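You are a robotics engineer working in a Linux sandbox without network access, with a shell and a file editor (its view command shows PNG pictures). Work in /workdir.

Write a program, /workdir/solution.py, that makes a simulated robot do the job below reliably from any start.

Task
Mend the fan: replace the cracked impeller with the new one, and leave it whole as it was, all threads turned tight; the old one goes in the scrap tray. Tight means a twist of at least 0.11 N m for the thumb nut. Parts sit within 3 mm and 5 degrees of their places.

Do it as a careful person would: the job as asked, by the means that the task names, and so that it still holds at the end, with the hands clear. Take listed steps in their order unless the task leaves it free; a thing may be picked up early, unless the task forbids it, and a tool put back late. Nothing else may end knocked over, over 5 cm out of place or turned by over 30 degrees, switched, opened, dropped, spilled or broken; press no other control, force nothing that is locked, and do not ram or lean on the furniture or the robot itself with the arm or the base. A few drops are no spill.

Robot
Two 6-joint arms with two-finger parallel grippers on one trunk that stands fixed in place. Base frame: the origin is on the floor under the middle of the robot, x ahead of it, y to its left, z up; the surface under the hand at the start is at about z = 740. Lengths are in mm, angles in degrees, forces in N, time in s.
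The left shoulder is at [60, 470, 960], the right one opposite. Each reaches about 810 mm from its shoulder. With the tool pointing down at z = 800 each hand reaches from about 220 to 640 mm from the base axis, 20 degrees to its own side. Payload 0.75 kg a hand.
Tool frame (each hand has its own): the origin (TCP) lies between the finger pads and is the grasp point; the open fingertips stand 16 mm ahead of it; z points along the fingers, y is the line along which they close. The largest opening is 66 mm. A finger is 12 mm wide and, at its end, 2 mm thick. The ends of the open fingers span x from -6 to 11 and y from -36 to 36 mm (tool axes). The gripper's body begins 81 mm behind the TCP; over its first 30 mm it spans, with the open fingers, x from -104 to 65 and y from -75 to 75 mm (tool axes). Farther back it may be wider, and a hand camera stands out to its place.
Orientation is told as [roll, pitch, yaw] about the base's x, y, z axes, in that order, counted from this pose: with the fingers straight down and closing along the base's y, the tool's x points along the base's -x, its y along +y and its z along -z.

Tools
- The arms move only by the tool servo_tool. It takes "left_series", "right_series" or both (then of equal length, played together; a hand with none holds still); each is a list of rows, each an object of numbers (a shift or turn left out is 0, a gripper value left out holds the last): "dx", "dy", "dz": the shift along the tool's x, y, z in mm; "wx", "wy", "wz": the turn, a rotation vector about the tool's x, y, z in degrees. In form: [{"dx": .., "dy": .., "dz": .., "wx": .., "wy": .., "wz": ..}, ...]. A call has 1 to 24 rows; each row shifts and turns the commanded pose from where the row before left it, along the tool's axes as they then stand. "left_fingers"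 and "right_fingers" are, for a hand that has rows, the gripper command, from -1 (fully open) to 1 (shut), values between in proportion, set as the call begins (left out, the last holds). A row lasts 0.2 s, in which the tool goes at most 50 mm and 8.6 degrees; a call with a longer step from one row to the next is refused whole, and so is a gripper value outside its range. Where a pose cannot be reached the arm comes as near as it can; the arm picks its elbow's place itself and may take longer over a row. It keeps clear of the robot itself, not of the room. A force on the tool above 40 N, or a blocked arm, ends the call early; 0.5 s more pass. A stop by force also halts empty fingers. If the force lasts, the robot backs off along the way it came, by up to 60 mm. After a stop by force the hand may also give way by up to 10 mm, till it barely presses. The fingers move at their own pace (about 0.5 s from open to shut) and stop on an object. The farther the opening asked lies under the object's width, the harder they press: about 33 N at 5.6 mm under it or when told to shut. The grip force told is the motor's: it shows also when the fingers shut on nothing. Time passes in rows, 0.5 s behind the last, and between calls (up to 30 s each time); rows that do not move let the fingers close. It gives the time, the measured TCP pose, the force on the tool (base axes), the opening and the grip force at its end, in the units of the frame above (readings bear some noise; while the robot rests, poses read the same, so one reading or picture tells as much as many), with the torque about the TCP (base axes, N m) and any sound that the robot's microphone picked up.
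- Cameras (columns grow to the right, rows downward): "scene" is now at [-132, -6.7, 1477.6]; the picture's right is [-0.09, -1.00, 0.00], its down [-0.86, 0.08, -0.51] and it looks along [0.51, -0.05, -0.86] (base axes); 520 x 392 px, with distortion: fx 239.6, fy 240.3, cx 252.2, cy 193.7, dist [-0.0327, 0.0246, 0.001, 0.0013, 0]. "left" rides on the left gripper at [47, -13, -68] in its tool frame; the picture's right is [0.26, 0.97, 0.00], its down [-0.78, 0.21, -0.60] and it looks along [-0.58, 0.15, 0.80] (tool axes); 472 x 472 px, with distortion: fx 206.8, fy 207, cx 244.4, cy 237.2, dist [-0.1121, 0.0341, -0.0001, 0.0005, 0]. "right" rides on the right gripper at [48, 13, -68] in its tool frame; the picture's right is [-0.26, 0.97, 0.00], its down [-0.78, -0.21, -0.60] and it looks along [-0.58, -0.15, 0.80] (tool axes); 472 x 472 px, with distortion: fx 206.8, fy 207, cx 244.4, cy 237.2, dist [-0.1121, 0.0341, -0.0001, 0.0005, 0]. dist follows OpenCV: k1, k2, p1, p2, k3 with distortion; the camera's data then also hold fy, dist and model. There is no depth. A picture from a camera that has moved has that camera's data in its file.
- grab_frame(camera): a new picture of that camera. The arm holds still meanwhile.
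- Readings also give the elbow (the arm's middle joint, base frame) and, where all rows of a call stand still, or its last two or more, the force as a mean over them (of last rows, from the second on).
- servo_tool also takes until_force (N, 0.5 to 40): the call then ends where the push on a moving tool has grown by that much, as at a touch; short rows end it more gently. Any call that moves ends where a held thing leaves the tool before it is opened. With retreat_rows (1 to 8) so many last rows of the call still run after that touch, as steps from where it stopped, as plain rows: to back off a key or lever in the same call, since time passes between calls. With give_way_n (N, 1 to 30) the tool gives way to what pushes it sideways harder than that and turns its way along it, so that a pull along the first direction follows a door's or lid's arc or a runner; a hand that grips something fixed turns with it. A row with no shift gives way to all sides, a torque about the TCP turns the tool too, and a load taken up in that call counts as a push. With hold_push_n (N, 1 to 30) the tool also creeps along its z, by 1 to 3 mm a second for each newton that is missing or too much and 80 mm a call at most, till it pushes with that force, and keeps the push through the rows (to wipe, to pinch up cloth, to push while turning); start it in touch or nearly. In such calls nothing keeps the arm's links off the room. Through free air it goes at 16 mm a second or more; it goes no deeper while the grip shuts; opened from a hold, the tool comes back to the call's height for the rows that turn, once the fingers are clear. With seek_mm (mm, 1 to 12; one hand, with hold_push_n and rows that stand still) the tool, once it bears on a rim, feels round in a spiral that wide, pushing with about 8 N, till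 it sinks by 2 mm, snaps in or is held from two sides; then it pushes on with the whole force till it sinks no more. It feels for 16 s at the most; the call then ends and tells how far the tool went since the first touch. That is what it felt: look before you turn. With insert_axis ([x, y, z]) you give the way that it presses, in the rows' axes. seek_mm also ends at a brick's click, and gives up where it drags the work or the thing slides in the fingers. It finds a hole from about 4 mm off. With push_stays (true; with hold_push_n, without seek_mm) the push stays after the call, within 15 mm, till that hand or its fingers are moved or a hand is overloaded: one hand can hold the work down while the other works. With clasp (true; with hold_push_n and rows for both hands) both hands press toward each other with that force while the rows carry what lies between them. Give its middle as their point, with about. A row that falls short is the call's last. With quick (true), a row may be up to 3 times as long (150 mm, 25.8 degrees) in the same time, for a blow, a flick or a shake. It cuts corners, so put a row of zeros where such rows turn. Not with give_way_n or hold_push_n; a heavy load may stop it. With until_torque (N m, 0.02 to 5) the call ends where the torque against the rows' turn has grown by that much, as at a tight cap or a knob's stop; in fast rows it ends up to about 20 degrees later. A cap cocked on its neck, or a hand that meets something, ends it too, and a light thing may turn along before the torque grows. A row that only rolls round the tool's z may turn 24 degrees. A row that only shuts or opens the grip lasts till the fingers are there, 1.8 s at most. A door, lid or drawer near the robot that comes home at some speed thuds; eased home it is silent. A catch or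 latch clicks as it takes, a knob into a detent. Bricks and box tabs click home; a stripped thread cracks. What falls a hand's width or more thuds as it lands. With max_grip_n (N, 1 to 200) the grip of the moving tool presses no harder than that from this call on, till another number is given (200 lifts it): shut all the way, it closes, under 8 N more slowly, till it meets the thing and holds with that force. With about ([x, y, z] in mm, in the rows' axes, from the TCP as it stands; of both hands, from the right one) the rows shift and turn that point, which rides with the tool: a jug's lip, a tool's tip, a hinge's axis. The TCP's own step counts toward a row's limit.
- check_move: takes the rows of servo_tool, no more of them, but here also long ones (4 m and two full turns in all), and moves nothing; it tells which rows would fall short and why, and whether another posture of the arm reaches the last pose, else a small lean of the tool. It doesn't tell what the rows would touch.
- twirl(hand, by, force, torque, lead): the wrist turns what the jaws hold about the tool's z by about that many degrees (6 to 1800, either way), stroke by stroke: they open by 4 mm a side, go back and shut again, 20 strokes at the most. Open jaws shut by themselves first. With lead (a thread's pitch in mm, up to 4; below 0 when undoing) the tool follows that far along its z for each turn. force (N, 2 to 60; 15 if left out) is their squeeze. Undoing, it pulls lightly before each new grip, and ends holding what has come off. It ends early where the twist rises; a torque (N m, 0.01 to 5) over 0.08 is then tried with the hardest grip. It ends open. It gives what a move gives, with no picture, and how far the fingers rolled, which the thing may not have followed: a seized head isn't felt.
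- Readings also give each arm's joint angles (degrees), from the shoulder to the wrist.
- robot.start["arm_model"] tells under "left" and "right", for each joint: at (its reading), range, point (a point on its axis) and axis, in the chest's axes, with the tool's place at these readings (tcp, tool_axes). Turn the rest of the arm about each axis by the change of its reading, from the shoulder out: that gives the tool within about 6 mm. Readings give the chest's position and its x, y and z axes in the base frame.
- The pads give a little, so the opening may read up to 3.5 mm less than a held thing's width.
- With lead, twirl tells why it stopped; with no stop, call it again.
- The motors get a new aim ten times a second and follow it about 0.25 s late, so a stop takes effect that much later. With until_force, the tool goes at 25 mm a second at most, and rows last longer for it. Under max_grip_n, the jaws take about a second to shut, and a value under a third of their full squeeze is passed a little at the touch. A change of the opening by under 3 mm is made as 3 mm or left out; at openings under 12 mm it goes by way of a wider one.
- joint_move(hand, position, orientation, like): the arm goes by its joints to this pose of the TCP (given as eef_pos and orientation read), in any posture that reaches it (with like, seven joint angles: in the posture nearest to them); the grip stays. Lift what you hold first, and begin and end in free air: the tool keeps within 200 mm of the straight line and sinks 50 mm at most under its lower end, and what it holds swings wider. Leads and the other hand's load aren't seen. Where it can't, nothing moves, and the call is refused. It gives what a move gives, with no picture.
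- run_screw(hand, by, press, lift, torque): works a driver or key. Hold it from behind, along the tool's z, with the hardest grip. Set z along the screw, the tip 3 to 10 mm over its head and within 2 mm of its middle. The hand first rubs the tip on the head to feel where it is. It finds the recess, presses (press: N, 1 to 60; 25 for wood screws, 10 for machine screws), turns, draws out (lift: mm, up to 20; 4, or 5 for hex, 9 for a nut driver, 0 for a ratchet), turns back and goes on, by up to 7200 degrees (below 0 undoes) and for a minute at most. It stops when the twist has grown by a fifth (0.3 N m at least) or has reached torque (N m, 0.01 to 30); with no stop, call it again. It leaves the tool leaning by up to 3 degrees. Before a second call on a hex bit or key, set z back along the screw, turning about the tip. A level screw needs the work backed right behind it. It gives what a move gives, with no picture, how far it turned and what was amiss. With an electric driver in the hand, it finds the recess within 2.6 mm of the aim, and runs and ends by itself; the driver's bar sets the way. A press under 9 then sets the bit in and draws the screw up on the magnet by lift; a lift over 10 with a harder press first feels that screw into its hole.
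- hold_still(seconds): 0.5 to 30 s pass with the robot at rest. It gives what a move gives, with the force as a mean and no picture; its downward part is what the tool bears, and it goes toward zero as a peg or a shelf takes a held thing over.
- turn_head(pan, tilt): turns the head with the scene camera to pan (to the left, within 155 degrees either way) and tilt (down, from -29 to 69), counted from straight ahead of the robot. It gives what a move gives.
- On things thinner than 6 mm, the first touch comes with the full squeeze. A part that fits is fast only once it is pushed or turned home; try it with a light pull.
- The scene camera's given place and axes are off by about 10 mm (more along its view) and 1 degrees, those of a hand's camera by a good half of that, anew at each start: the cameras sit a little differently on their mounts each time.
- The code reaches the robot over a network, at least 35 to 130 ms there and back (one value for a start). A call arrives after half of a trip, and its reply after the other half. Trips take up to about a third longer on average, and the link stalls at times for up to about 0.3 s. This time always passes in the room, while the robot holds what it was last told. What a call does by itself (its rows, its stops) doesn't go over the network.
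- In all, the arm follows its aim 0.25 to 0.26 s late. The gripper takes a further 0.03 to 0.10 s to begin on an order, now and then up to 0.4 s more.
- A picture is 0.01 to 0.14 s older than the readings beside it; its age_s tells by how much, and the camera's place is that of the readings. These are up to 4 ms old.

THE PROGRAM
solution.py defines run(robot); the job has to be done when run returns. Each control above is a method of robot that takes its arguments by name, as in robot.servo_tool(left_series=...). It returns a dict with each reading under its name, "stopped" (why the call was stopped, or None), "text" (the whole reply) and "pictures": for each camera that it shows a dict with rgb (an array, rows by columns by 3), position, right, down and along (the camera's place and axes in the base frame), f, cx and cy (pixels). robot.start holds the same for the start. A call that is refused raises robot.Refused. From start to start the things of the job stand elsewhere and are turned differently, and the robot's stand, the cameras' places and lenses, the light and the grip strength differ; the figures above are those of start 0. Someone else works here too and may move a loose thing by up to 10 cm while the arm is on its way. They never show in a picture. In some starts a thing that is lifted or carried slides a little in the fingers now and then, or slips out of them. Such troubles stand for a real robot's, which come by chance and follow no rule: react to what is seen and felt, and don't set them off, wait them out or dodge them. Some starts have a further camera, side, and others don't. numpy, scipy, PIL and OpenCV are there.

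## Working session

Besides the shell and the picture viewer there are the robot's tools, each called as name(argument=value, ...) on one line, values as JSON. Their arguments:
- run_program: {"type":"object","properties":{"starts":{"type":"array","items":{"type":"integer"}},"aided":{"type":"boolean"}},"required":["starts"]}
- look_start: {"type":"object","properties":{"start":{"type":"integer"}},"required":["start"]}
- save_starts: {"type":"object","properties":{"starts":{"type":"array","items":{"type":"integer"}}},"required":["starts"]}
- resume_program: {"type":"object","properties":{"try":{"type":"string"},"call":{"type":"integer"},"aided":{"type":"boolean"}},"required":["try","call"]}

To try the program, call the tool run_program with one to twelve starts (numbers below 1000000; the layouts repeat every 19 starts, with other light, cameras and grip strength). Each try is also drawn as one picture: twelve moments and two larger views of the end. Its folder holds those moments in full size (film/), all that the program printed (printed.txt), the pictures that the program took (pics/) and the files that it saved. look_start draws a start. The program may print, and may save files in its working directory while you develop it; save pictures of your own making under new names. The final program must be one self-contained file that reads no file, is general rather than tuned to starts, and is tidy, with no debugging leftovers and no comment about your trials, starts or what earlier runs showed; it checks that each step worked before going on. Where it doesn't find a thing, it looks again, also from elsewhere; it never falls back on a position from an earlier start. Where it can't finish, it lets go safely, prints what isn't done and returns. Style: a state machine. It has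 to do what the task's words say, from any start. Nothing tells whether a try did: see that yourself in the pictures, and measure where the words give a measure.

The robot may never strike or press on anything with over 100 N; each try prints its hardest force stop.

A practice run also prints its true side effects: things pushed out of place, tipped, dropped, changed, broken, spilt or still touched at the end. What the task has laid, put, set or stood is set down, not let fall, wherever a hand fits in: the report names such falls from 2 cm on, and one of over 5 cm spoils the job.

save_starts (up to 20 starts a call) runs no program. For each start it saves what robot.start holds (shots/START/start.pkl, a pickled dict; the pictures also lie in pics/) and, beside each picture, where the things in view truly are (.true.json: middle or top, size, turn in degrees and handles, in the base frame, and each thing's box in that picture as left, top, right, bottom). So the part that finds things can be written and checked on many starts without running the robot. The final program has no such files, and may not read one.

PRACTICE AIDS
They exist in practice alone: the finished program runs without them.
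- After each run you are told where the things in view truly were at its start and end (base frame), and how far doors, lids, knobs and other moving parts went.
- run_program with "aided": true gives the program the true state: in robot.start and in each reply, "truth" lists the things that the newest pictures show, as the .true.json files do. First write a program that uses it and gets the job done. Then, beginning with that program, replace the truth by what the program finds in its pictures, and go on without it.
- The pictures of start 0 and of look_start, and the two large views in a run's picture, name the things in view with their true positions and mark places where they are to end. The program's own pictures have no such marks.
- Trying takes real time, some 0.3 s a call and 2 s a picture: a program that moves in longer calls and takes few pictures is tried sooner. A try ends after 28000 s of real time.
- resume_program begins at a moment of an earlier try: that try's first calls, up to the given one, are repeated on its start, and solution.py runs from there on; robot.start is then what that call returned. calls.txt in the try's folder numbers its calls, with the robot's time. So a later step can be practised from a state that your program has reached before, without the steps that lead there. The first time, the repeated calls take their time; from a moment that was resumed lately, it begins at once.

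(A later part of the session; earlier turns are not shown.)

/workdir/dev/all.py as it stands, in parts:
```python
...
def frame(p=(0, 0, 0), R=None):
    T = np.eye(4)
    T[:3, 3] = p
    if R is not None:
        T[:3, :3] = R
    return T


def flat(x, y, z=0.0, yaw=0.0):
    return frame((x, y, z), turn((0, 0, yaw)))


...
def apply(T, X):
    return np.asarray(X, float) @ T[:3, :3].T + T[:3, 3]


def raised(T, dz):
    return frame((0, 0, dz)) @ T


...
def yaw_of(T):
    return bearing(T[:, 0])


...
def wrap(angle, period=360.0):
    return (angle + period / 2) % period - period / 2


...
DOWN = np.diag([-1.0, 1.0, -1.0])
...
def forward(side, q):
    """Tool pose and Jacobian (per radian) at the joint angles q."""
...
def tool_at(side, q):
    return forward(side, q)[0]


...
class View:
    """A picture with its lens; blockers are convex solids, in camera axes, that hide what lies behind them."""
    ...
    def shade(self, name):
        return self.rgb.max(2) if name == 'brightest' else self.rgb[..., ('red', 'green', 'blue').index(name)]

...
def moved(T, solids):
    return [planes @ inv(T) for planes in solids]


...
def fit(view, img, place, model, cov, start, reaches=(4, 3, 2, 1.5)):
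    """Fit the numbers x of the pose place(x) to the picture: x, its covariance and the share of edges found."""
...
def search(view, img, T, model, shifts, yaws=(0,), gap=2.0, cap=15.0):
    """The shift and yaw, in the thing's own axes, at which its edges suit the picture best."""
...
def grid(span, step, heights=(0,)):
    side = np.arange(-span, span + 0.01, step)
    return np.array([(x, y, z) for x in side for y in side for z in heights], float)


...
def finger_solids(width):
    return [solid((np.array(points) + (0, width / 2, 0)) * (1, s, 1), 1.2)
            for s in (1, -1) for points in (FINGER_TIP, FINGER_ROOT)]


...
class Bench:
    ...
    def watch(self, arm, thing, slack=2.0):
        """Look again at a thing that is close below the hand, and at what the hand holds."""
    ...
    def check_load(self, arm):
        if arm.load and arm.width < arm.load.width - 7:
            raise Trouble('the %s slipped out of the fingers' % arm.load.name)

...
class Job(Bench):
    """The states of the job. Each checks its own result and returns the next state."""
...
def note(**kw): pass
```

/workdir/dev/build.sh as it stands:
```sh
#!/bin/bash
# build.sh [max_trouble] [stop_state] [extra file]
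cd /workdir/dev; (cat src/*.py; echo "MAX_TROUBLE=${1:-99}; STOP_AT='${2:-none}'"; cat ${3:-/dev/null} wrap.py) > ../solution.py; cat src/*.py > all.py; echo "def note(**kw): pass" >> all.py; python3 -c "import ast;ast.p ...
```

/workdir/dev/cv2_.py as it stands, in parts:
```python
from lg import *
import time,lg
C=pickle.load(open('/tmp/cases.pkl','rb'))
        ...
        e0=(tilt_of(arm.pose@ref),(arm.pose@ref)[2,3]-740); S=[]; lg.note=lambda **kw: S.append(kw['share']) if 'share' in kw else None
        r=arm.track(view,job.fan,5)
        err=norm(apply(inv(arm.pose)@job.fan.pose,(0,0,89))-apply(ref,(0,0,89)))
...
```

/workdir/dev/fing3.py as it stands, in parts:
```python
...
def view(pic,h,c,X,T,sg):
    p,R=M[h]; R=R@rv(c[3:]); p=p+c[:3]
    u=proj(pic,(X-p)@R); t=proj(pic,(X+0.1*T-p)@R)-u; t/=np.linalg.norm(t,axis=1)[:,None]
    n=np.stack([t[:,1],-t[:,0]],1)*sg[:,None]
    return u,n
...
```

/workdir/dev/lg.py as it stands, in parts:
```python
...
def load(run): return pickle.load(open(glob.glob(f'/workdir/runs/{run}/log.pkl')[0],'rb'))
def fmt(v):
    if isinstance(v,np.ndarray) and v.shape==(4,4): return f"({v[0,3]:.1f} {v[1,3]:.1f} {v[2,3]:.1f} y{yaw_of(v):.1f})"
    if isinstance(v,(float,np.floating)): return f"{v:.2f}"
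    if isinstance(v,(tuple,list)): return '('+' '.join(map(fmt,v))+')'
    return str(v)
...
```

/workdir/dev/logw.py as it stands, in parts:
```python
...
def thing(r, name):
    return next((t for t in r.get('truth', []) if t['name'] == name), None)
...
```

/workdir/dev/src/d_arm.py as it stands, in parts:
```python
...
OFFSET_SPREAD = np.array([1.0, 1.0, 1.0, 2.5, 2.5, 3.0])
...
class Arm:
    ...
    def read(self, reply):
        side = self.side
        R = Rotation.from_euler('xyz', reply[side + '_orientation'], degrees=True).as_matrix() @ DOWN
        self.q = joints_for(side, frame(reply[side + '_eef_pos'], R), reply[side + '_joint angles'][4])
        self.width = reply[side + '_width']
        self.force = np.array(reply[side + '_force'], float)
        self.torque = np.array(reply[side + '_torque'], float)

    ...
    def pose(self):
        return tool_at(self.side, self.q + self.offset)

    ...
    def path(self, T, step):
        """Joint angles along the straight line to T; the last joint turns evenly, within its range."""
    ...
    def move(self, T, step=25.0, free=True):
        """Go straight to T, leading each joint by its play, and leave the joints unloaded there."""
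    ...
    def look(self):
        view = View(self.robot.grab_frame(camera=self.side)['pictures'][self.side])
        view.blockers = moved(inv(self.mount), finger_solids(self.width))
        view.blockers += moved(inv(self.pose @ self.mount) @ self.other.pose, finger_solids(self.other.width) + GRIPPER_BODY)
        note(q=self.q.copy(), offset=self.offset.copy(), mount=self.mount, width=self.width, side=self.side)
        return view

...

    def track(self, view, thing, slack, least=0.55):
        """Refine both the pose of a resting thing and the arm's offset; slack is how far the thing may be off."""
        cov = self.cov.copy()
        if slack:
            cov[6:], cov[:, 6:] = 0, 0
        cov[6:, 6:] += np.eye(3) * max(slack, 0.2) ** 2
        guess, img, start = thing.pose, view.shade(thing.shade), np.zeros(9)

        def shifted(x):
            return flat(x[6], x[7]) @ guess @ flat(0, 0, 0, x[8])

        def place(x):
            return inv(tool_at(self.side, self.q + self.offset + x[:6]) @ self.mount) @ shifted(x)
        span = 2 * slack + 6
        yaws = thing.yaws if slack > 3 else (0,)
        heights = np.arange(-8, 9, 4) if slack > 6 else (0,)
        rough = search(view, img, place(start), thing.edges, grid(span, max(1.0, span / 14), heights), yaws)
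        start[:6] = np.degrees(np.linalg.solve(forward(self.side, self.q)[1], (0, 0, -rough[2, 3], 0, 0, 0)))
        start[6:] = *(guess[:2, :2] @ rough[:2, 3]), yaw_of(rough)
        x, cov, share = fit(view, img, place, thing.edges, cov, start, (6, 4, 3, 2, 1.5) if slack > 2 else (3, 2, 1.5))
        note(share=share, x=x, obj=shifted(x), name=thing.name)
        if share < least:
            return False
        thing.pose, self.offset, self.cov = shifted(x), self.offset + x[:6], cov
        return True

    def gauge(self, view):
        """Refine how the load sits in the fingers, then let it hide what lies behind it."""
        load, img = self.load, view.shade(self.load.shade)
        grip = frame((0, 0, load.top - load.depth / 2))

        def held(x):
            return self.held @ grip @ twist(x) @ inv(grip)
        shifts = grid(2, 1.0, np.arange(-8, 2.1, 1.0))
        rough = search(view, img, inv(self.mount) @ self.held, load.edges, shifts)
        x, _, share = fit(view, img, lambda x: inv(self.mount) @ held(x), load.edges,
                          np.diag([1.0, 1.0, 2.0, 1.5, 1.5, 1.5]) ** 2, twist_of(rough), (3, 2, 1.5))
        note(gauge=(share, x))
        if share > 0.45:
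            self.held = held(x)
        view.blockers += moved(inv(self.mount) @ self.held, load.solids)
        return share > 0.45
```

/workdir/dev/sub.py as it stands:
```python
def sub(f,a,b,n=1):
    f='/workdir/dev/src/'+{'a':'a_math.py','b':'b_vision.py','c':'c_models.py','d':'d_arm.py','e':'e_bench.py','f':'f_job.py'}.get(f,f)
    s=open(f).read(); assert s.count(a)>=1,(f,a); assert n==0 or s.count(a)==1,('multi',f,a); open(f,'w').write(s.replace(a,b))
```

```bash
cd /workdir/dev && python3 - <<'E'
from sub import sub
s=open('src/d_arm.py').read()
a=s.index('    def track('); b=s.index('    def gauge(')
s=s[:a]+'''    def track(self, view, thing, slack):
        """Refine both the pose of a resting thing and the arm's offset; slack is how far the thing may be off."""
        cov = self.cov.copy()
        if slack:
            cov[6:], cov[:, 6:] = 0, 0
        cov[6:, 6:] += np.eye(3) * max(slack, 0.2) ** 2
        guess, img, span = thing.pose, view.shade(thing.shade), min(2 * slack + 6, 28)
        shifts = grid(span, max(1.0, span / 14), np.arange(-16, 17, 8) if slack > 6 else (0,))

        def camera(x):
            return tool_at(self.side, self.q + self.offset + x[:6]) @ self.mount

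        def shifted(x):
            return flat(x[6], x[7]) @ guess @ flat(0, 0, 0, x[8])

        def place(x):
            return inv(camera(x)) @ shifted(x)

        def fit_from(x, reaches):
            seen = camera(x) @ place(np.zeros(9))
            x[6:] = *(seen - guess)[:2, 3], wrap(yaw_of(seen) - yaw_of(guess))
            rough = search(view, img, place(x), thing.edges, shifts, thing.yaws if slack > 3 else (0,))
            rise = guess[2, 3] - seen[2, 3] - rough[2, 3]
            x[:6] += np.degrees(np.linalg.lstsq(forward(self.side, self.q)[1], (0, 0, rise, 0, 0, 0), rcond=1e-4)[0])
            x[6:] += *(shifted(x)[:2, :2] @ rough[:2, 3]), yaw_of(rough)
            return fit(view, img, place, thing.edges, cov, x, reaches)
        best = fit_from(np.zeros(9), (6, 4, 3, 2, 1.5) if slack > 2 else (3, 2, 1.5))
        for draw in np.random.default_rng(0).multivariate_normal(np.zeros(9), cov, 10 * (slack > 6)):
            if best[2] < 0.8:
                best = max(best, fit_from(draw, (16, 12, 8, 6, 4, 3, 2, 1.5)), key=lambda result: result[2])
        x, cov, share = best
        note(share=share, x=x, obj=shifted(x), name=thing.name)
        if share < 0.6:
            return False
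        thing.pose, self.offset, self.cov = shifted(x), self.offset + x[:6], cov
        return True

'''+s[b:]
open('src/d_arm.py','w').write(s)
E
./build.sh 6; sed -i 's/r=arm.track(view,job.fan,5)/r=arm.track(view,job.fan,int(os.environ.get("SL",25)))/; s/^import time,lg/import time,lg,os/' cv2_.py; (SL=25 python3 cv2_.py | cut -c1-700 > /tmp/o1 &  SL=12 python3 cv2_.py | cut -c1-700 > /tmp/o2; wait); cat /tmp/o1 /tmp/o2
```

```text
169 180 1.47 [(0.4, 48.2, '25', 50, 0.93, 6, -43), (0.42, 40.5, '28', 86, 0.91, 8, -33), (0.43, 59.5, 't3', 8, 0.95, 14, 40), (0.44, 21.5, '22', 116, 0.95, 9, -9), (0.44, 38.1, 't0', 13, 0.93, 7, 33), (0.44, 45.9, '16', 47, 0.93, 9, -43), (0.46, 35.9, '37', 564, 0.9, 11, -29), (0.46, 43.1, '28', 86, 0.91, 6, -37), (0.5, 24.9, 't3', 8, 0.95, 10, 19), (0.52, 46.3, '22', 8, 0.97, 2, 45), (0.53, 21.8, '16', 9, 0.97, 10, -15)]
160 180 1.89 [(0.4, 48.2, '25', 50, 0.93, 6, -43), (0.42, 32.2, 't0', 13, 0.93, 8, 25), (0.42, 33.8, 't3', 494, 0.95, 11, -25), (0.42, 38.1, 't0', 13, 0.93, 7, 33), (0.42, 40.5, '28', 86, 0.91, 8, -33), (0.42, 59.5, 't3', 8, 0.95, 14, 40), (0.44, 21.5, '22', 116, 0.95, 9, -9), (0.45, 27.8, '26', 533, 0.9, 9, -24), (0.45, 35.9, '37', 564, 0.9, 11, -29), (0.46, 32.2, 't0', 538, 0.96, 10, -24), (0.48, 43.1, '28', 86, 0.91, 6, -37), (0.49, 45.9, '16', 47, 0.93, 9, -43), (0.5, 24.9, 't3', 8, 0.95, 10, 19), (0.51, 27.0, '37', 561, 0.92, 10, 19), (0.51, 46.3, '22', 8, 0.97, 2, 45), (0.52, 21.8, '16', 9, 0.97, 10, -15), (0.53, 26.6, '26', 530, 0.97, 9, 14), (0.59, 12.3, 't1', 62, 0.92, 7, -3), (0.74
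```

```bash
cd /workdir/dev && python3 - <<'E'
from sub import sub
sub('e','arm.track(view, thing, 5):','arm.track(view, thing, 25):')
sub('e','arm.track(view, thing, 10)):','arm.track(view, thing, 12)):')
sub('e','self.watch(arm, self.fan, 6)','self.watch(arm, self.fan, 12)')
E
./build.sh 6; python3 - <<'E'
import lg
from lg import *
L=load('020_start32'); rb=type('R',(),{'start':L[0][2]})
job=Job(rb); arm=job.left
lg.note=lambda **kw: print({k:fmt(v) for k,v in kw.items() if k in('share','x','obj')}) if 'share' in kw else None
for i in (8,10,12,15,29,46):
    ns=L[i][3]['n']; look=[n for n in ns if 'offset' in n][0]; arm.q,arm.mount,arm.width=look['q'],look['mount'],look['width']
    view=View(L[i][2]['pictures']['left']); view.blockers=moved(inv(arm.mount),finger_solids(arm.width))
    if i==8: job.fan.pose=flat(448,45,740,150)
    arm.track(view,job.fan,25 if i<13 else 3)
print(arm.offset)
E
```

```text
{'share': '0.94', 'x': '[ 0.2  0.3  0.2 -3.3  1.5 -0.1 -9.  32.5 -0.8]', 'obj': '(439.0 77.5 740.0 y149.2)'}
{'share': '0.98', 'x': '[ 0.  -0.   0.1  0.   0.   0.9 -0.   0.3  0.9]', 'obj': '(439.0 77.8 740.0 y150.1)'}
{'share': '0.97', 'x': '[-0.  -0.   0.   0.  -0.   0.  -0.1 -0.   0.2]', 'obj': '(438.9 77.8 740.0 y150.2)'}
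{'share': '0.84', 'x': '[-0.1  0.  -0.1 -0.   0.  -0.2 -0.5  0.4 -0.2]', 'obj': '(438.4 78.2 740.0 y150.0)'}
{'share': '0.70', 'x': '[-0.   0.  -0.1 -0.   0.   0.  -0.2 -0.2  0. ]', 'obj': '(438.2 78.0 740.0 y150.0)'}
{'share': '0.72', 'x': '[ 0.   0.  -0.  -0.   0.   0.1  0.2 -0.1  0. ]', 'obj': '(438.4 77.9 740.0 y150.1)'}
[ 0.1  0.4  0.1 -3.3  1.6  0.8]
```

```bash
cd /workdir/dev && python3 lg.py 020_start29 316 345 n "new imp"; python3 lg.py 020_start31 500 530 n guard;  python3 lg.py 020_start29 440 480 n nut
```

```text
316 L spot=(scrap tray 0.90 (556.0 291.0 740.0 y10.0)) spot=(cracked impeller 0.71 (556.0 291.0 740.0 y0.0)) state=fit_new eller:677,-335,756,y38,t0
318 r17 F[ 2.8  1.2 -0.1] w40.2 resync=(right [-0.7  1.5 -6.4 -0.3  3.7 -1.7])   eller:677,-335,756,y38,t0
321 R spot=(new impeller 0.74 (676.0 -342.0 740.0 y0.0)) share=0.83 obj=(676.2 -342.0 740.0 y-0.0) eller:677,-335,756,y38,t0
324 R share=0.19 obj=(680.5 -344.9 740.0 y-0.0) share=0.31 obj=(707.9 -343.5 740.0 y0.0) trouble=the new impeller is not where it was eller:746,-369,756,y39,t0
328 r9 F[ 7.9  2.1 -0.8] w63.9 state=fit_new   eller:746,-369,756,y39,t0
330 R spot=(new impeller 0.74 (736.0 -378.0 740.0 y0.0)) eller:746,-369,756,y39,t0
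334 R spot=(new impeller 0.72 (739.0 -378.0 740.0 y0.0)) share=0.76 obj=(742.9 -376.8 740.0 y0.0) eller:746,-369,756,y39,t0
337 R share=0.69 obj=(743.6 -377.0 740.0 y0.0) eller:746,-369,756,y39,t0
343 R share=0.73 obj=(743.4 -377.1 740.0 y0.0) eller:746,-369,756,y39,t0
500 l11 F[-1.5  1.1 -1.5] w0.0 state=fit_guard   guard:378,-304,768,y-111,t0
507 R spot=(guard 0.70 (379.0 -309.0 740.0 y0.0)) share=0.91 obj=(382.3 -306.7 740.0 y-110.6) guard:378,-304,768,y-111,t0
510 R share=0.24 obj=(387.2 -318.1 740.0 y-112.1) share=0.27 obj=(403.9 -321.3 740.0 y-118.1) trouble=the guard is not where it was guard:414,-343,768,y-112,t0
514 r9 F[ 0.4  0.  -0.8] w66.0 state=fit_guard   guard:414,-343,768,y-112,t0
516 R spot=(guard 0.73 (415.0 -345.0 740.0 y0.0)) guard:414,-343,768,y-112,t0
518 R spot=(guard 0.71 (415.0 -345.0 740.0 y0.0)) share=0.92 obj=(417.6 -345.7 740.0 y-111.2) guard:414,-343,768,y-112,t0
521 R share=0.85 obj=(417.9 -345.7 740.0 y-111.4) guard:414,-343,768,y-112,t0
526 R share=0.76 obj=(417.9 -345.6 740.0 y-111.4) guard:414,-343,768,y-112,t0
442 R share=0.98 obj=(548.7 -238.4 740.0 y-90.0) b nut:547,-236,747,y52,t0
451 R share=0.96 obj=(549.0 -238.5 740.0 y-90.0) b nut:547,-236,747,y52,t0
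463 r14 F[ 3.3  4.4 -0.4] w22.2 resync=(right [-0.   3.2 -3.9  0.5  1.4 -0.6])   b nut:399,-62,835,y76,t2
465 R gauge=(0.77 [-0.1  0.3  0.1  0.1  0.2 -0. ]) share=1.00 obj=(404.5 -58.1 740.0 y83.4) b nut:403,-56,824,y77,t1
468 R gauge=(1.00 [ 0.2 -0.  -2.9 -0.1 -0.1  0. ]) share=0.81 obj=(404.4 -57.9 740.0 y83.3) b nut:402,-57,806,y-130,t2
474 r5 F[-1.6 -2.2  1.8] w22.2 insert=((0.00 0.00) 55.75)   b nut:402,-57,802,y-129,t0
477 r5 F[ -1.4   0.2 -10.4] w22.2 rise=(6 0.10 -10.40)   b nut:401,-58,802,y-69,t0
```

```bash
cd /workdir/dev && cat > sl.py <<'E'
# slides of held things, from the truth
from lg import *
import os
for d in sorted(sum([glob.glob(f'/workdir/runs/{r}_start*') for r in sys.argv[1:]],[])):
    L=load(os.path.basename(d)); out=[]; prev={}
    for i,(name,kw,r,nt) in enumerate(L):
        if name!='servo_tool' or 'truth' not in r: continue
        for s in('left','right'):
            w=r[s+'_width']
            R=Rotation.from_euler('xyz',r[s+'_orientation'],degrees=True).as_matrix()@DOWN; T=frame(r[s+'_eef_pos'],R)
            cur=None
            if 15<w<33 and r[s+'_grip_force']>10:
                c=[(norm(apply(inv(T),t['centre'])),t) for t in r['truth'] if 'centre' in t and t['name'] in (('fan guard',) if w>28 else ('thumb nut','new impeller','cracked impeller'))]
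                c=[x for x in c if x[0]<50]
                if c:
                    t=min(c,key=lambda x:x[0]-(0 if x[1]['name']=='thumb nut' else 5))[1]; cur=(t['name'],T[2,3]-t['centre'][2],t.get('tilt',0),T[:3,3].copy(),T[2,2])
            p=prev.get(s)
            if cur and p and p[0]==cur[0] and abs(cur[4]-p[4])<0.03 and ((abs(cur[1]-p[1])>1.7+0.012*norm(cur[3]-p[3])) or abs(cur[2]-p[2])>3): out.append(f"{i}{s[0]}:{cur[0][:7]} dz{cur[1]-p[1]:.1f} t{p[2]}>{cur[2]} z{cur[3][2]-740:.0f}")
            prev[s]=cur
    print(os.path.basename(d),'; '.join(out))
E
python3 sl.py 018 019 020
```

```text
018_start0 
018_start1 
018_start2 
018_start3 
018_start4 91r:fan gua dz-0.3 t0>4 z127
018_start5 
019_start0 
019_start1 348r:thumb n dz2.4 t0>0 z89; 362r:thumb n dz0.3 t6>0 z81
019_start14 
019_start16 
019_start2 
019_start3 
019_start5 
019_start7 47r:fan gua dz-0.5 t1>5 z104; 49r:fan gua dz0.0 t7>18 z108; 50r:fan gua dz0.9 t18>8 z65
020_start21 
020_start22 
020_start25 363r:thumb n dz-0.8 t0>4 z78; 367r:thumb n dz-0.1 t4>0 z75
020_start26 
020_start27 86r:fan gua dz-0.1 t5>1 z74; 200r:thumb n dz3.1 t1>3 z34
020_start28 
020_start29 466r:thumb n dz2.7 t1>3 z96
020_start31 
020_start32 
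020_start33 420r:thumb n dz2.9 t1>0 z78; 424r:thumb n dz0.9 t0>5 z79
020_start34 
020_start37 
```

```bash
cd /workdir/dev && python3 lg.py 020_start33 408 432 a nut | cut -c1-200; echo; python3 lg.py 020_start27 196 202 a nut | cut -c1-200;  echo; python3 lg.py 019_start1 345 349 a nut | cut -c1-200; echo; python3 lg.py 020_start25 360 369 a nut | cut -c1-200
```

```text
408 r5 F[-1.5 -2.  -0.6] w23.1 goal=(414.0 -60.5 831.0 y-130.7) pose=(414.6 -59.6 833.9 y-130.7)   b nut:406,-60,821,y-53,t1
409 R gauge=(0.93 [ 0.  -0.1 -0.5  0.   0.1  0. ]) share=0.98 obj=(409.6 -62.6 740.0 y-14.9) b nut:406,-60,821,y-53,t1
410 r8 [406.4 -55.5 834. ] F[0.9 1.6 0.6] w23.1    b nut:405,-60,820,y96,t1
411 r6 F[ 1.1  2.  -0.8] w23.1 goal=(409.9 -62.4 821.5 y18.8) pose=(408.2 -62.2 818.7 y18.7)   b nut:397,-63,806,y96,t0
412 r5 F[ 0.9  1.  -1.6] w23.1 goal=(409.9 -62.4 821.5 y18.8) pose=(410.6 -63.4 819.2 y18.6)   b nut:400,-64,807,y96,t0
413 r5 F[ 2.1  1.7 -0.2] w23.1 goal=(409.9 -62.4 821.5 y18.8) pose=(409.2 -62.3 819.1 y18.8)   b nut:398,-63,806,y96,t0
414 r5 F[-0.1 -1.2 -2. ] w23.1 goal=(409.9 -62.4 821.5 y18.8) pose=(411.0 -64.5 819.6 y18.8)   b nut:400,-65,807,y96,t0
415 r5 F[ 3.1  4.7 -1.2] w23.1 goal=(409.9 -62.4 821.5 y18.8) pose=(410.4 -62.8 820.5 y18.8)   b nut:399,-64,808,y96,t1
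416 R gauge=(0.90 [-0.1  0.  -0.1  0.2  0.2  0. ]) share=0.99 obj=(410.0 -62.3 740.0 y-15.0) b nut:399,-64,808,y96,t1
417 r5 F[-0.6  0.   0.3] w23.1 goal=(410.3 -62.2 819.1 y19.0) pose=(410.2 -62.8 820.8 y19.0)   b nut:399,-63,808,y96,t1
418 r5 F[-0.1  0.3 -0.5] w23.1 goal=(410.3 -62.2 819.1 y19.0) pose=(410.1 -62.8 821.0 y19.0)   b nut:399,-63,808,y96,t1
419 r5 F[-0.7 -1.1  0.3] w23.1 goal=(410.3 -62.2 819.1 y19.0) pose=(410.9 -61.9 821.7 y19.0)   b nut:400,-62,809,y96,t1
420 r5 F[ 0.1  0.1 -3.4] w23.4 goal=(410.3 -62.2 819.1 y19.0) pose=(409.7 -62.7 817.6 y18.9)   b nut:400,-63,802,y73,t0
421 r5 F[ 0.4  1.4 -0.7] w23.4 goal=(410.3 -62.2 819.1 y19.0) pose=(409.7 -62.4 818.7 y18.9)   b nut:400,-63,804,y73,t0
422 r5 F[-0.2 -0.2  0.1] w23.4 goal=(410.3 -62.2 819.1 y19.0) pose=(410.7 -61.4 820.7 y18.9)   b nut:401,-61,805,y73,t0
423 r5 F[ 0.4  1.3 -0.5] w23.4 goal=(410.3 -62.2 819.1 y19.0) pose=(411.1 -61.1 819.8 y18.9)   b nut:401,-61,805,y73,t0
424 r5 F[2.  3.1 0.4] w23.1 goal=(410.3 -62.2 819.1 y19.0) pose=(410.4 -61.6 818.8 y18.9)   b nut:399,-63,803,y98,t5
425 r5 F[-0.7 -0.6  0.9] w23.1 goal=(410.3 -62.2 817.3 y18.9) pose=(410.5 -61.6 819.2 y18.9)   b nut:399,-63,804,y98,t5
426 r5 F[-1.8 -1.7  1. ] w23.1 goal=(410.3 -62.2 815.8 y18.9) pose=(410.7 -61.4 818.2 y19.1)   b nut:400,-62,803,y98,t3
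427 r5 F[-0.8 -2.7  2.1] w23.1 goal=(410.3 -62.2 815.8 y18.9) pose=(410.8 -61.6 818.3 y19.0)   b nut:400,-62,803,y97,t2
428 r5 F[ 0.6 -0.2  2.9] w23.1 goal=(410.3 -62.2 815.8 y18.9) pose=(410.7 -61.6 818.3 y19.0) insert=((0.00 0.00) 58.65)   b nut:400,-62,803,y97,t2
429 r24 [399.7 -56.5 817.8] F[ 1.6  2.1 -0.9] w22.8    b nut:400,-63,802,y169,t0
430 r1 [400.  -56.5 817.8] F[ 2.3  1.9 -2.8] w22.8    b nut:400,-63,802,y157,t0
431 r5 F[ 2.8  4.1 -4.8] w22.8 goal=(409.7 -61.0 823.2 y80.5) pose=(408.8 -61.9 817.3 y80.4) rise=(6 0.02 -4.80)   b nut:399,-64,802,y156,t0
432 r5 F[-2.1 -2.5 -0.1] w22.8 goal=(409.7 -61.0 817.2 y80.5) pose=(408.9 -61.8 817.2 y80.9)   b nut:399,-64,802,y157,t0

196 r5 F[ 1.3  2.4 -1.2] w23.8 goal=(411.8 -58.6 832.3 y18.2) pose=(411.8 -59.4 830.3 y18.0)   b nut:411,-56,818,y-158,t0
197 r8 [411.3 -51.4 833.2] F[ 0.7  0.4 -0.8] w22.3    b nut:412,-56,820,y75,t0
198 R gauge=(0.92 [ 0.   0.4  0.2 -0.1 -0.3 -0. ]) share=0.99 obj=(412.0 -58.3 740.0 y-88.3) b nut:412,-56,820,y74,t0
199 r11 F[ 1.1  0.7 -1. ] w22.3 goal=(270.7 -129.3 832.8 y-122.7) pose=(272.2 -127.1 835.1 y-122.7)   b nut:272,-126,823,y83,t1
200 r10 F[-0.9 -0.7 -0.1] w22.1 goal=(270.7 -129.3 772.8 y-122.7) pose=(272.8 -129.0 772.4 y-122.8)   b nut:273,-129,757,y80,t3
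201 r5 F[ 0.4  0.5 -1.4] w22.1 goal=(270.7 -129.3 768.8 y-122.7) pose=(271.1 -128.6 768.8 y-122.4)   b nut:271,-128,753,y80,t3
202 r5 F[ 0.6  1.3 -0.5] w22.1 goal=(270.7 -129.3 766.8 y-122.7) pose=(271.7 -128.8 767.2 y-122.4)   b nut:272,-129,751,y80,t2

345 r13 F[ 2.7  4.9 -1.2] w22.6 goal=(410.9 -60.5 836.2 y-130.9) pose=(411.5 -59.8 830.1 y-130.8)   b nut:410,-58,815,y68,t1
346 r5 F[ 4.   6.3 -1.3] w22.6 goal=(410.9 -60.5 834.2 y-130.9) pose=(409.1 -61.2 828.7 y-130.9)   b nut:408,-59,814,y68,t0
347 R gauge=(0.95 [ 0.1 -1.1  0.6 -0.2  0.3  0. ]) share=1.00 obj=(411.1 -58.5 740.0 y-81.8) b nut:408,-59,814,y68,t0
348 r8 [404.4 -50.8 828.8] F[ 1.1  1.9 -2. ] w22.1    b nut:405,-61,812,y-136,t0
349 r5 F[1.4 2.5 0.1] w22.1 goal=(411.1 -58.5 823.6 y19.1) pose=(411.4 -56.6 830.5 y19.2)   b nut:409,-55,813,y-136,t2

360 r5 F[-0.5 -1.5 -0.9] w22.3 goal=(386.4 -55.6 819.8 y23.4) pose=(386.7 -55.1 820.5 y23.4)   b nut:384,-53,807,y-174,t0
361 r5 F[ 0.8  1.7 -0.9] w22.3 goal=(386.4 -55.6 819.8 y23.4) pose=(386.6 -56.6 819.8 y23.4)   b nut:384,-55,806,y-174,t1
362 r5 F[ 1.8  1.8 -1. ] w22.3 goal=(386.4 -55.6 819.8 y23.4) pose=(386.8 -55.1 820.2 y23.4)   b nut:384,-53,807,y-174,t0
363 r5 F[-1.4 -1.6 -1. ] w22.6 goal=(386.4 -55.6 819.8 y23.4) pose=(384.8 -57.4 817.4 y23.5)   b nut:385,-54,805,y-177,t4
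364 r5 F[2.2 1.9 0. ] w22.6 goal=(386.4 -55.6 819.8 y23.4) pose=(386.8 -55.6 820.2 y23.5)   b nut:387,-52,808,y-177,t4
365 r5 F[-2.8 -2.8 -1.3] w22.6 goal=(386.4 -55.6 818.7 y23.5) pose=(387.1 -55.3 819.4 y23.6)   b nut:387,-52,807,y-177,t4
366 r5 F[-0.1 -0.6 -0.6] w22.6 goal=(386.4 -55.6 817.2 y23.5) pose=(386.8 -55.3 816.3 y23.7)   b nut:387,-52,804,y-177,t4
367 r5 F[ 0.7  0.4 -0.6] w22.3 goal=(386.4 -55.6 815.7 y23.5) pose=(386.4 -56.2 814.2 y23.3)   b nut:386,-53,802,y-176,t0
368 r5 F[ 0.4 -0.1 -0.4] w22.3 goal=(386.4 -55.6 814.2 y23.5) pose=(386.4 -56.2 814.2 y23.3)   b nut:386,-53,802,y-176,t0
369 r5 F[-2.6 -3.   1.5] w22.3 goal=(386.4 -55.6 812.7 y23.5) pose=(386.5 -56.1 814.1 y23.3)   b nut:386,-53,802,y-176,t0
```

```bash
cd /workdir/dev && python3 - <<'E'
from sub import sub
sub('f','''        if abs(arm.force[2]) > 8 or arm.pose[2, 3] < start[2, 3] + 5:
''','''        if 'pop' not in arm.heard and (abs(arm.force[2]) > 8 or arm.pose[2, 3] < start[2, 3] + 5):
''')
sub('f','''        arm.move(raised(start, 44), 8)
        self.check_load(arm)
''','''        arm.move(raised(start, 44), 8)
        self.watch(arm, self.fan, 4)
''')
sub('e','''        view = arm.look()
        if arm.load and not arm.gauge(view):''','''        self.check_load(arm)
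        view = arm.look()
        if arm.load and not arm.gauge(view):''')
sub('e','for lean in range(0, 46, 2):','for lean in range(0, 56, 2):')
sub('f','''        for arm in (self.right, self.left):
            if arm.load and arm.width''','''        for arm in (self.right, self.left):
            arm.doubt()
            if arm.load and arm.width''')
sub('d','''        self.cov = np.diag(np.r_[OFFSET_SPREAD, 1, 1, 1] ** 2)
''','''        self.doubt()
''')
sub('d','''    def read(self, reply):''','''    def doubt(self):
        """Take the offset as unknown; cov is that of the offset and of the thing last tracked."""
        self.cov = np.diag(np.r_[OFFSET_SPREAD, 1, 1, 1] ** 2)

    def read(self, reply):''')
E
./build.sh 6; sed -i 's/norm(n\[.resync.\]\[1\]\[:3\])>2.5/norm(n["resync"][1][:3])>25/' sm.py
```

```text
(no output)
```

run_program(starts=[38,39,42,43,49,51,53,54,55,60,66,71], aided=true)

```text
start 38: the program ran to its end; ended at 961 s after 517 calls; force stops 0; side effects: none; picture: runs/021_start38/film.png
truly, at the start (base frame, mm): fan housing middle [441.0, -162.0, 768.0], turned -146.0 degrees; new impeller middle [499.0, -401.0, 756.0], turned -47.0 degrees; thumb nut middle [441.0, -162.0, 797.0], turned -146.0 degrees; fan guard middle [441.0, -162.0, 801.0], turned -146.0 degrees; cracked impeller middle [440.0, -163.0, 774.0], turned -146.0 degrees; fan scrap top [470.0, 188.0, 744.0], turned -116.0 degrees; scrap tray middle [470.0, 188.0, 752.0], turned -116.0 degrees
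truly, at the end (base frame, mm): fan housing middle [437.0, -162.0, 768.0], turned -148.0 degrees; new impeller middle [438.0, -161.0, 774.0], turned 35.0 degrees; fan guard middle [437.0, -162.0, 801.0], turned -148.0 degrees; cracked impeller middle [469.0, 184.0, 760.0], turned 175.0 degrees; fan scrap top [470.0, 188.0, 744.0], turned -116.0 degrees; scrap tray middle [470.0, 188.0, 752.0], turned -116.0 degrees
real 976 calls 517 cpu 23

start 39: the program ran to its end; ended at 1064 s after 544 calls; force stops 0; side effects: none; picture: runs/021_start39/film.png
truly, at the start (base frame, mm): fan housing middle [473.0, -42.0, 768.0], turned -67.0 degrees; new impeller middle [517.0, -302.0, 756.0], turned 33.0 degrees; fan guard middle [473.0, -42.0, 801.0], turned -67.0 degrees; cracked impeller middle [474.0, -44.0, 774.0], turned -67.0 degrees; fan scrap top [384.0, 333.0, 744.0], turned -124.0 degrees; scrap tray middle [384.0, 333.0, 752.0], turned -124.0 degrees
truly, at the end (base frame, mm): fan housing middle [459.0, -32.0, 768.0], turned -68.0 degrees; new impeller middle [459.0, -31.0, 774.0], turned 77.0 degrees; thumb nut middle [459.0, -32.0, 797.0], turned 88.0 degrees; fan guard middle [459.0, -32.0, 801.0], turned -68.0 degrees; cracked impeller middle [384.0, 323.0, 760.0], turned -46.0 degrees; fan scrap top [384.0, 333.0, 744.0], turned -124.0 degrees; scrap tray middle [384.0, 333.0, 752.0], turned -124.0 degrees
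undo_nut: the left hand does not bear on the plate
   at call 108
real 1087 calls 544 cpu 23

start 42: the program ran to its end; ended at 1106 s after 555 calls; force stops 0; side effects: none; picture: runs/021_start42/film.png
truly, at the start (base frame, mm): fan housing middle [495.0, -95.0, 768.0], turned -83.0 degrees; new impeller middle [547.0, -339.0, 756.0], turned -74.0 degrees; fan guard middle [495.0, -95.0, 801.0], turned -83.0 degrees; cracked impeller middle [495.0, -96.0, 774.0], turned -83.0 degrees; fan scrap top [447.0, 286.0, 744.0], turned -86.0 degrees; scrap tray middle [447.0, 286.0, 752.0], turned -86.0 degrees
truly, at the end (base frame, mm): fan housing middle [493.0, -84.0, 768.0], turned -82.0 degrees; new impeller middle [494.0, -85.0, 774.0], turned -39.0 degrees; thumb nut middle [493.0, -84.0, 797.0], turned 90.0 degrees; fan guard middle [493.0, -84.0, 801.0], turned -82.0 degrees; cracked impeller middle [455.0, 274.0, 760.0], turned -52.0 degrees; fan scrap top [447.0, 286.0, 744.0], turned -86.0 degrees; scrap tray middle [447.0, 286.0, 752.0], turned -86.0 degrees
undo_nut: the left hand does not bear on the plate
   at call 118
real 1119 calls 555 cpu 29

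start 43: the program ran to its end; ended at 1219 s after 626 calls; force stops 1, the hardest at 40 N; side effects: none; picture: runs/021_start43/film.png
truly, at the start (base frame, mm): fan housing middle [443.0, 14.0, 768.0], turned -87.0 degrees; new impeller middle [565.0, -234.0, 756.0], turned 121.0 degrees; thumb nut middle [443.0, 14.0, 797.0], turned -87.0 degrees; fan guard middle [443.0, 14.0, 801.0], turned -87.0 degrees; cracked impeller middle [444.0, 13.0, 774.0], turned -87.0 degrees; fan scrap top [575.0, 282.0, 744.0], turned -123.0 degrees; scrap tray middle [575.0, 282.0, 752.0], turned -123.0 degrees
truly, at the end (base frame, mm): fan housing middle [445.0, 12.0, 768.0], turned -90.0 degrees; new impeller middle [444.0, 13.0, 774.0], turned 145.0 degrees; thumb nut middle [445.0, 12.0, 797.0], turned -120.0 degrees; fan guard middle [445.0, 12.0, 801.0], turned -90.0 degrees; cracked impeller middle [581.0, 283.0, 760.0], turned -51.0 degrees; fan scrap top [575.0, 282.0, 744.0], turned -123.0 degrees; scrap tray middle [575.0, 282.0, 752.0], turned -123.0 degrees
do_up_nut: stopped in row 5 (left hand): the force on the tool passed its limit at 40 N (the readings are from after the stop)
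   at call 347
real 1225 calls 626 cpu 27

start 49: the program ran to its end; ended at 1062 s after 554 calls; force stops 0; side effects: none; picture: runs/021_start49/film.png
truly, at the start (base frame, mm): fan housing middle [400.0, -93.0, 768.0], turned -115.0 degrees; new impeller middle [437.0, -385.0, 756.0], turned 4.0 degrees; thumb nut middle [400.0, -93.0, 797.0], turned -115.0 degrees; fan guard middle [400.0, -93.0, 801.0], turned -115.0 degrees; cracked impeller middle [400.0, -94.0, 774.0], turned -115.0 degrees; fan scrap top [563.0, 350.0, 744.0], turned -92.0 degrees; scrap tray middle [563.0, 350.0, 752.0], turned -92.0 degrees
truly, at the end (base frame, mm): fan housing middle [403.0, -98.0, 768.0], turned -120.0 degrees; new impeller middle [405.0, -97.0, 774.0], turned 20.0 degrees; thumb nut middle [403.0, -98.0, 797.0], turned 45.0 degrees; fan guard middle [403.0, -98.0, 801.0], turned -119.0 degrees; cracked impeller middle [563.0, 355.0, 760.0], turned -53.0 degrees; fan scrap top [563.0, 350.0, 744.0], turned -92.0 degrees; scrap tray middle [563.0, 350.0, 752.0], turned -92.0 degrees
fit_new: the new impeller is not where it was
   at call 267
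real 1086 calls 554 cpu 34

start 51: the program ran to its end; ended at 829 s after 438 calls; force stops 0; side effects: none; picture: runs/021_start51/film.png
truly, at the start (base frame, mm): fan housing middle [439.0, 70.0, 768.0], turned -30.0 degrees; new impeller middle [431.0, -269.0, 756.0], turned -119.0 degrees; fan guard middle [439.0, 70.0, 801.0], turned -30.0 degrees; cracked impeller middle [440.0, 70.0, 774.0], turned -30.0 degrees; fan scrap top [333.0, 370.0, 744.0], turned -119.0 degrees; scrap tray middle [333.0, 370.0, 752.0], turned -119.0 degrees
truly, at the end (base frame, mm): fan housing middle [386.0, -56.0, 768.0], turned -32.0 degrees; new impeller middle [386.0, -57.0, 774.0], turned -103.0 degrees; thumb nut middle [248.0, -199.0, 747.0], turned 112.0 degrees; fan guard middle [583.0, -336.0, 768.0], turned -68.0 degrees; cracked impeller middle [335.0, 375.0, 760.0], turned 12.0 degrees; fan scrap top [333.0, 370.0, 744.0], turned -119.0 degrees; scrap tray middle [333.0, 370.0, 752.0], turned -119.0 degrees
do_up_nut: the thumb nut is not where it was
   at call 326
do_up_nut: the right arm would meet the robot
   at call 364
do_up_nut: the right arm would meet the robot
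   at call 396
do_up_nut: the right arm would meet the robot
   at call 432
not done: do_up_nut and what follows
real 777 calls 438 cpu 19

start 53: the program ran to its end; ended at 1141 s after 591 calls; force stops 0; side effects: none; picture: runs/021_start53/film.png
truly, at the start (base frame, mm): fan housing middle [426.0, 73.0, 768.0], turned -26.0 degrees; new impeller middle [539.0, -149.0, 756.0], turned 101.0 degrees; thumb nut middle [426.0, 73.0, 797.0], turned -26.0 degrees; fan guard middle [426.0, 73.0, 801.0], turned -26.0 degrees; cracked impeller middle [427.0, 72.0, 774.0], turned -26.0 degrees; fan scrap top [580.0, 411.0, 744.0], turned -107.0 degrees; scrap tray middle [580.0, 411.0, 752.0], turned -107.0 degrees
truly, at the end (base frame, mm): fan housing middle [389.0, -61.0, 768.0], turned -27.0 degrees; new impeller middle [388.0, -59.0, 774.0], turned 116.0 degrees; thumb nut middle [389.0, -61.0, 799.0], turned 172.0 degrees; fan guard middle [341.0, -248.0, 768.0], turned -38.0 degrees; cracked impeller middle [582.0, 410.0, 760.0], turned 25.0 degrees; fan scrap top [580.0, 411.0, 744.0], turned -107.0 degrees; leaflet middle [814.0, 61.0, 873.0], turned -89.0 degrees; scrap tray middle [580.0, 411.0, 752.0], turned -107.0 degrees
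do_up_nut: the nut is not on the shaft
   at call 460
do_up_nut: the nut is not on the shaft
   at call 498
do_up_nut: the nut is not on the shaft
   at call 534
do_up_nut: the nut is not on the shaft
   at call 585
not done: do_up_nut and what follows
real 1082 calls 591 cpu 19

start 54: the program ran to its end; ended at 1104 s after 586 calls; force stops 0; side effects: none; picture: runs/021_start54/film.png
truly, at the start (base frame, mm): fan housing middle [411.0, 90.0, 768.0], turned -85.0 degrees; new impeller middle [419.0, -212.0, 756.0], turned -15.0 degrees; thumb nut middle [411.0, 90.0, 797.0], turned -85.0 degrees; fan guard middle [411.0, 90.0, 801.0], turned -85.0 degrees; cracked impeller middle [412.0, 89.0, 774.0], turned -85.0 degrees; fan scrap top [319.0, 452.0, 744.0], turned -123.0 degrees; scrap tray middle [319.0, 452.0, 752.0], turned -123.0 degrees
truly, at the end (base frame, mm): fan housing middle [411.0, 92.0, 768.0], turned -81.0 degrees; new impeller middle [413.0, 92.0, 774.0], turned -2.0 degrees; fan guard middle [411.0, 92.0, 801.0], turned -81.0 degrees; cracked impeller middle [322.0, 452.0, 760.0], turned -27.0 degrees; fan scrap top [319.0, 452.0, 744.0], turned -123.0 degrees; scrap tray middle [319.0, 452.0, 752.0], turned -123.0 degrees
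real 1093 calls 586 cpu 23

start 55: the program ran to its end; ended at 1107 s after 584 calls; force stops 0; side effects: none; picture: runs/021_start55/film.png
truly, at the start (base frame, mm): fan housing middle [427.0, -79.0, 768.0], turned -122.0 degrees; new impeller middle [442.0, -333.0, 756.0], turned -100.0 degrees; thumb nut middle [427.0, -79.0, 797.0], turned -122.0 degrees; fan guard middle [427.0, -79.0, 801.0], turned -122.0 degrees; cracked impeller middle [426.0, -81.0, 774.0], turned -122.0 degrees; fan scrap top [366.0, 198.0, 744.0], turned -72.0 degrees; scrap tray middle [366.0, 198.0, 752.0], turned -72.0 degrees
truly, at the end (base frame, mm): fan housing middle [420.0, -75.0, 768.0], turned -122.0 degrees; new impeller middle [420.0, -76.0, 774.0], turned -91.0 degrees; thumb nut middle [420.0, -75.0, 797.0], turned -1.0 degrees; fan guard middle [420.0, -75.0, 801.0], turned -122.0 degrees; cracked impeller middle [369.0, 194.0, 760.0], turned -80.0 degrees; fan scrap top [366.0, 198.0, 744.0], turned -72.0 degrees; scrap tray middle [366.0, 198.0, 752.0], turned -72.0 degrees
fit_guard: the guard does not sit in the fingers as it should
   at call 480
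real 1118 calls 584 cpu 43

start 60: the program ran to its end; ended at 1116 s after 591 calls; force stops 0; side effects: none; picture: runs/021_start60/film.png
truly, at the start (base frame, mm): fan housing middle [446.0, 49.0, 768.0], turned -111.0 degrees; new impeller middle [456.0, -224.0, 756.0], turned -4.0 degrees; thumb nut middle [446.0, 49.0, 797.0], turned -111.0 degrees; fan guard middle [446.0, 49.0, 801.0], turned -111.0 degrees; cracked impeller middle [446.0, 48.0, 774.0], turned -111.0 degrees; fan scrap top [530.0, 404.0, 744.0], turned -57.0 degrees; scrap tray middle [530.0, 404.0, 752.0], turned -57.0 degrees
truly, at the end (base frame, mm): fan housing middle [447.0, 49.0, 768.0], turned -113.0 degrees; new impeller middle [448.0, 49.0, 774.0], turned 4.0 degrees; fan guard middle [447.0, 49.0, 801.0], turned -109.0 degrees; cracked impeller middle [533.0, 400.0, 760.0], turned -50.0 degrees; fan scrap top [530.0, 404.0, 744.0], turned -57.0 degrees; scrap tray middle [530.0, 404.0, 752.0], turned -57.0 degrees
real 1139 calls 591 cpu 23

start 66: the program ran to its end; ended at 1183 s after 617 calls; force stops 0; side effects: none; picture: runs/021_start66/film.png
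truly, at the start (base frame, mm): fan housing middle [455.0, 49.0, 768.0], turned -98.0 degrees; new impeller middle [500.0, -195.0, 756.0], turned -177.0 degrees; fan guard middle [455.0, 49.0, 801.0], turned -98.0 degrees; cracked impeller middle [455.0, 47.0, 774.0], turned -98.0 degrees; fan scrap top [640.0, 318.0, 744.0], turned -67.0 degrees
truly, at the end (base frame, mm): fan housing middle [459.0, 48.0, 768.0], turned -97.0 degrees; new impeller middle [458.0, 48.0, 774.0], turned -161.0 degrees; fan guard middle [459.0, 48.0, 801.0], turned -96.0 degrees; cracked impeller middle [643.0, 319.0, 760.0], turned -53.0 degrees; fan scrap top [640.0, 318.0, 744.0], turned -67.0 degrees; scrap tray middle [640.0, 318.0, 752.0], turned -67.0 degrees
fit_new: the new impeller is not where it was
   at call 286
do_up_nut: the nut is not on the shaft
   at call 450
real 1156 calls 617 cpu 24

start 71: the program ran to its end; ended at 1055 s after 540 calls; force stops 0; side effects: none; picture: runs/021_start71/film.png
truly, at the start (base frame, mm): fan housing middle [454.0, -349.0, 768.0], turned -154.0 degrees; new impeller middle [693.0, -312.0, 756.0], turned 90.0 degrees; fan guard middle [454.0, -349.0, 801.0], turned -154.0 degrees; cracked impeller middle [452.0, -349.0, 774.0], turned -154.0 degrees; fan scrap top [602.0, 185.0, 744.0], turned -85.0 degrees; scrap tray middle [602.0, 185.0, 752.0], turned -85.0 degrees
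truly, at the end (base frame, mm): fan housing middle [389.0, -89.0, 768.0], turned 159.0 degrees; new impeller middle [389.0, -88.0, 774.0], turned 112.0 degrees; thumb nut middle [350.0, -71.0, 775.0], turned 17.0 degrees; fan guard middle [354.0, -285.0, 768.0], turned 142.0 degrees; cracked impeller middle [605.0, 174.0, 760.0], turned 173.0 degrees; fan scrap top [602.0, 185.0, 744.0], turned -85.0 degrees; scrap tray middle [602.0, 185.0, 752.0], turned -85.0 degrees
fit_new: the new impeller is not where it was
   at call 277
fit_new: the new impeller is not where it was
   at call 296
fit_new: stopped in row 8 (right hand): the held thing left the tool
   at call 344
do_up_nut: stopped in row 5 (right hand): the held thing left the tool
   at call 454
do_up_nut: the thumb nut was not found
   at call 503
do_up_nut: the thumb nut was not found
   at call 540
real 903 calls 540 cpu 20
```

```bash
cd /workdir/dev && python3 sm.py 021 | sed 's/|look_arou@0 //' | cut -c1-900; python3 sl.py 021
```

```text
021_start38 |bring_fan@7 |pull_guar@42 pull17 [83:pop] pull2 |undo_nut@100 r0.2 r3.4 |scrap_old@207 |fit_new@250 ins47.0 dn16.8 |do_up_nut@302 ins55.7 r0.1 tw0.17 tw0.24 |fit_guard@436 ins34.7 p10N/34.5 p18N/34.3 p26N/34.4 [476:snap] p29N/33.2 |put_fan_b@483 |stand_cle@516 LOW
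021_start39 |bring_fan@6 |pull_guar@44 pull12 [82:pop] pull3 |undo_nut@100 !!108:the left hand does not bear on the plate |undo_nut@114 r1.2 r2.4 |scrap_old@222 |fit_new@273 ins44.7 dn18.5 |do_up_nut@330 ins56.4 r1.0 tw0.11 tw0.21 |fit_guard@461 ins35.5 p14N/34.5 p18N/34.4 [498:snap] p25N/33.1 |put_fan_b@505 |stand_cle@543 LOW 84:g0.47 84:slid[-1.6 -1.  -2.4 -0.1 -0.4 -0.3]
021_start42 |bring_fan@6 |pull_guar@48 pull13 [89:pop] pull4 |undo_nut@106 !!118:the left hand does not bear on the plate |undo_nut@124 r0.4 r1.5 |scrap_old@232 |fit_new@275 ins45.7 dn18.3 |do_up_nut@335 ins54.8 r0.8 tw0.21 |fit_guard@471 ins35.1 p10N/34.6 p20N/34.4 [514:snap] p25N/33.7 |put_fan_b@521 |stand_cle@554 LOW 299:g0.55
021_start43 |bring_fan@7 |pull_guar@45 pull20 [85:pop] pull3 |undo_nut@102 r0.6 r2.2 |scrap_old@209 |fit_new@254 ins43.4 dn18.2 |do_up_nut@302 !!347:stopped in row 5 (left hand): the force on the too |do_up_nut@365 ins55.4 r0.7 tw0.14 tw0.18 tw0.24 |fit_guard@503 ins34.7 p13N/34.6 p18N/34.6 [545:snap] p27N/33.7 |put_fan_b@552 |stand_cle@625 LOW 87:g0.52 346:slid[-0.   0.5 -2.1  0.5  0.3  0. ]
021_start49 |bring_fan@6 |pull_guar@40 pull12 [77:pop] pull5 |undo_nut@95 r1.3 r6.4 |scrap_old@210 |fit_new@259 !!267:the new impeller is not where it was |fit_new@271 ins44.5 dn17.6 |do_up_nut@326 ins55.6 r0.2 tw0.13 tw0.08 tw0.11 tw0.18 tw0.22 |fit_guard@472 ins34.6 p11N/34.3 p18N/34.0 [514:snap] p28N/32.9 |put_fan_b@522 |stand_cle@553 LOW 267:new0.04 267:new0.24
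021_start51 |bring_fan@6 |pull_guar@44 pull14 [80:pop] pull2 |undo_nut@97 r0.2 r4.3 |scrap_old@207 |fit_new@250 ins43.7 dn17.2 |do_up_nut@300 !!326:the thumb nut is not where it was |do_up_nut@332 !!364:the right arm would meet the robot |do_up_nut@370 !!396:the right arm would meet the robot |do_up_nut@402 !!432:the right arm would meet the robot LOW 326:thu0.06 326:thu0.28
021_start53 |bring_fan@7 |pull_guar@80 pull14 [125:pop] pull15 |undo_nut@143 r4.4 |scrap_old@263 |fit_new@312 ins43.7 dn18.0 |do_up_nut@373 ins55.5 r0.3 !!460:the nut is not on the shaft |do_up_nut@466 !!498:the nut is not on the shaft |do_up_nut@504 !!534:the nut is not on the shaft |do_up_nut@540 !!585:the nut is not on the shaft LOW 438:h0.54 449:h0.48 460:h0.35 498:h0.31 534:h0.31 575:h0.50 585:h0.33
021_start54 |bring_fan@7 |pull_guar@80 pull12 [118:pop] pull3 |undo_nut@135 r1.2 r4.8 |scrap_old@240 |fit_new@303 ins44.3 dn18.6 |do_up_nut@358 ins55.5 r0.3 tw0.17 tw0.26 |fit_guard@495 ins35.3 p13N/34.4 p19N/34.3 [538:snap] p25N/33.5 |put_fan_b@547 |stand_cle@585 LOW
021_start55 |bring_fan@6 |pull_guar@45 pull20 [89:pop] pull3 |undo_nut@107 r2.4 |scrap_old@212 |fit_new@255 ins43.5 dn19.0 |do_up_nut@313 ins54.5 r0.2 tw0.20 |fit_guard@458 !!480:the guard does not sit in the fingers as it should |fit_guard@497 ins34.8 p12N/34.3 p22N/33.9 p24N/33.9 [534:snap] p30N/32.4 |put_fan_b@542 |stand_cle@583 LOW 350:slid[ 0.4 -0.5 -2.  -0.5  0.   0. ] 480:g0.41 480:slid[-0.2  0.8 -4.5 -0.2 -0.2 -0.7] 516:slid[-0.3  0.2 -3.9 -0.4 -0.2 -0.4]
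021_start60 |bring_fan@7 |pull_guar@87 pull17 [125:pop] pull3 |undo_nut@146 r1.0 r5.1 |scrap_old@261 |fit_new@307 ins46.0 dn18.5 |do_up_nut@356 ins55.8 r0.6 tw0.14 tw0.19 tw0.26 |fit_guard@502 ins35.3 p14N/33.9 p20N/33.9 [544:snap] p25N/32.5 |put_fan_b@551 |stand_cle@590 LOW
021_start66 |bring_fan@7 |pull_guar@75 pull20 [116:pop] pull2 |undo_nut@134 r0.4 r2.3 |scrap_old@237 |fit_new@278 !!286:the new impeller is not where it was |fit_new@290 ins43.3 dn18.9 |do_up_nut@347 ins56.1 r-0.1 !!450:the nut is not on the shaft |do_up_nut@456 tw0.21 |fit_guard@534 ins35.2 p14N/34.4 p18N/34.3 p26N/34.1 [574:snap] p33N/33.0 |put_fan_b@582 |stand_cle@616 LOW 286:new0.29 286:new0.37 450:h0.33
021_start71 |bring_fan@7 |pull_guar@44 pull18 [80:pop] pull4 |undo_nut@97 r3.5 |scrap_old@205 |fit_new@257 !!277:the new impeller is not where it was |fit_new@281 !!296:the new impeller is not where it was |fit_new@300 !!344:stopped in row 8 (right hand): the held thing left |fit_new@348 ins44.9 dn18.5 |do_up_nut@402 !!454:stopped in row 5 (right hand): the held thing left |do_up_nut@460 !!503:the thumb nut was not found |do_up_nut@503 !!540:the thumb nut was not found LOW 277:new0.31 277:new0.46 296:new0.59 296:new0.59
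021_start38 
021_start39 204r:thumb n dz2.5 t1>2 z91; 260l:cracked dz6.8 t2>4 z109
021_start42 
021_start43 344r:thumb n dz3.5 t1>2 z89
021_start49 
021_start51 
021_start53 
021_start54 
021_start55 513r:fan gua dz4.4 t0>0 z132
021_start60 
021_start66 
021_start71 
```

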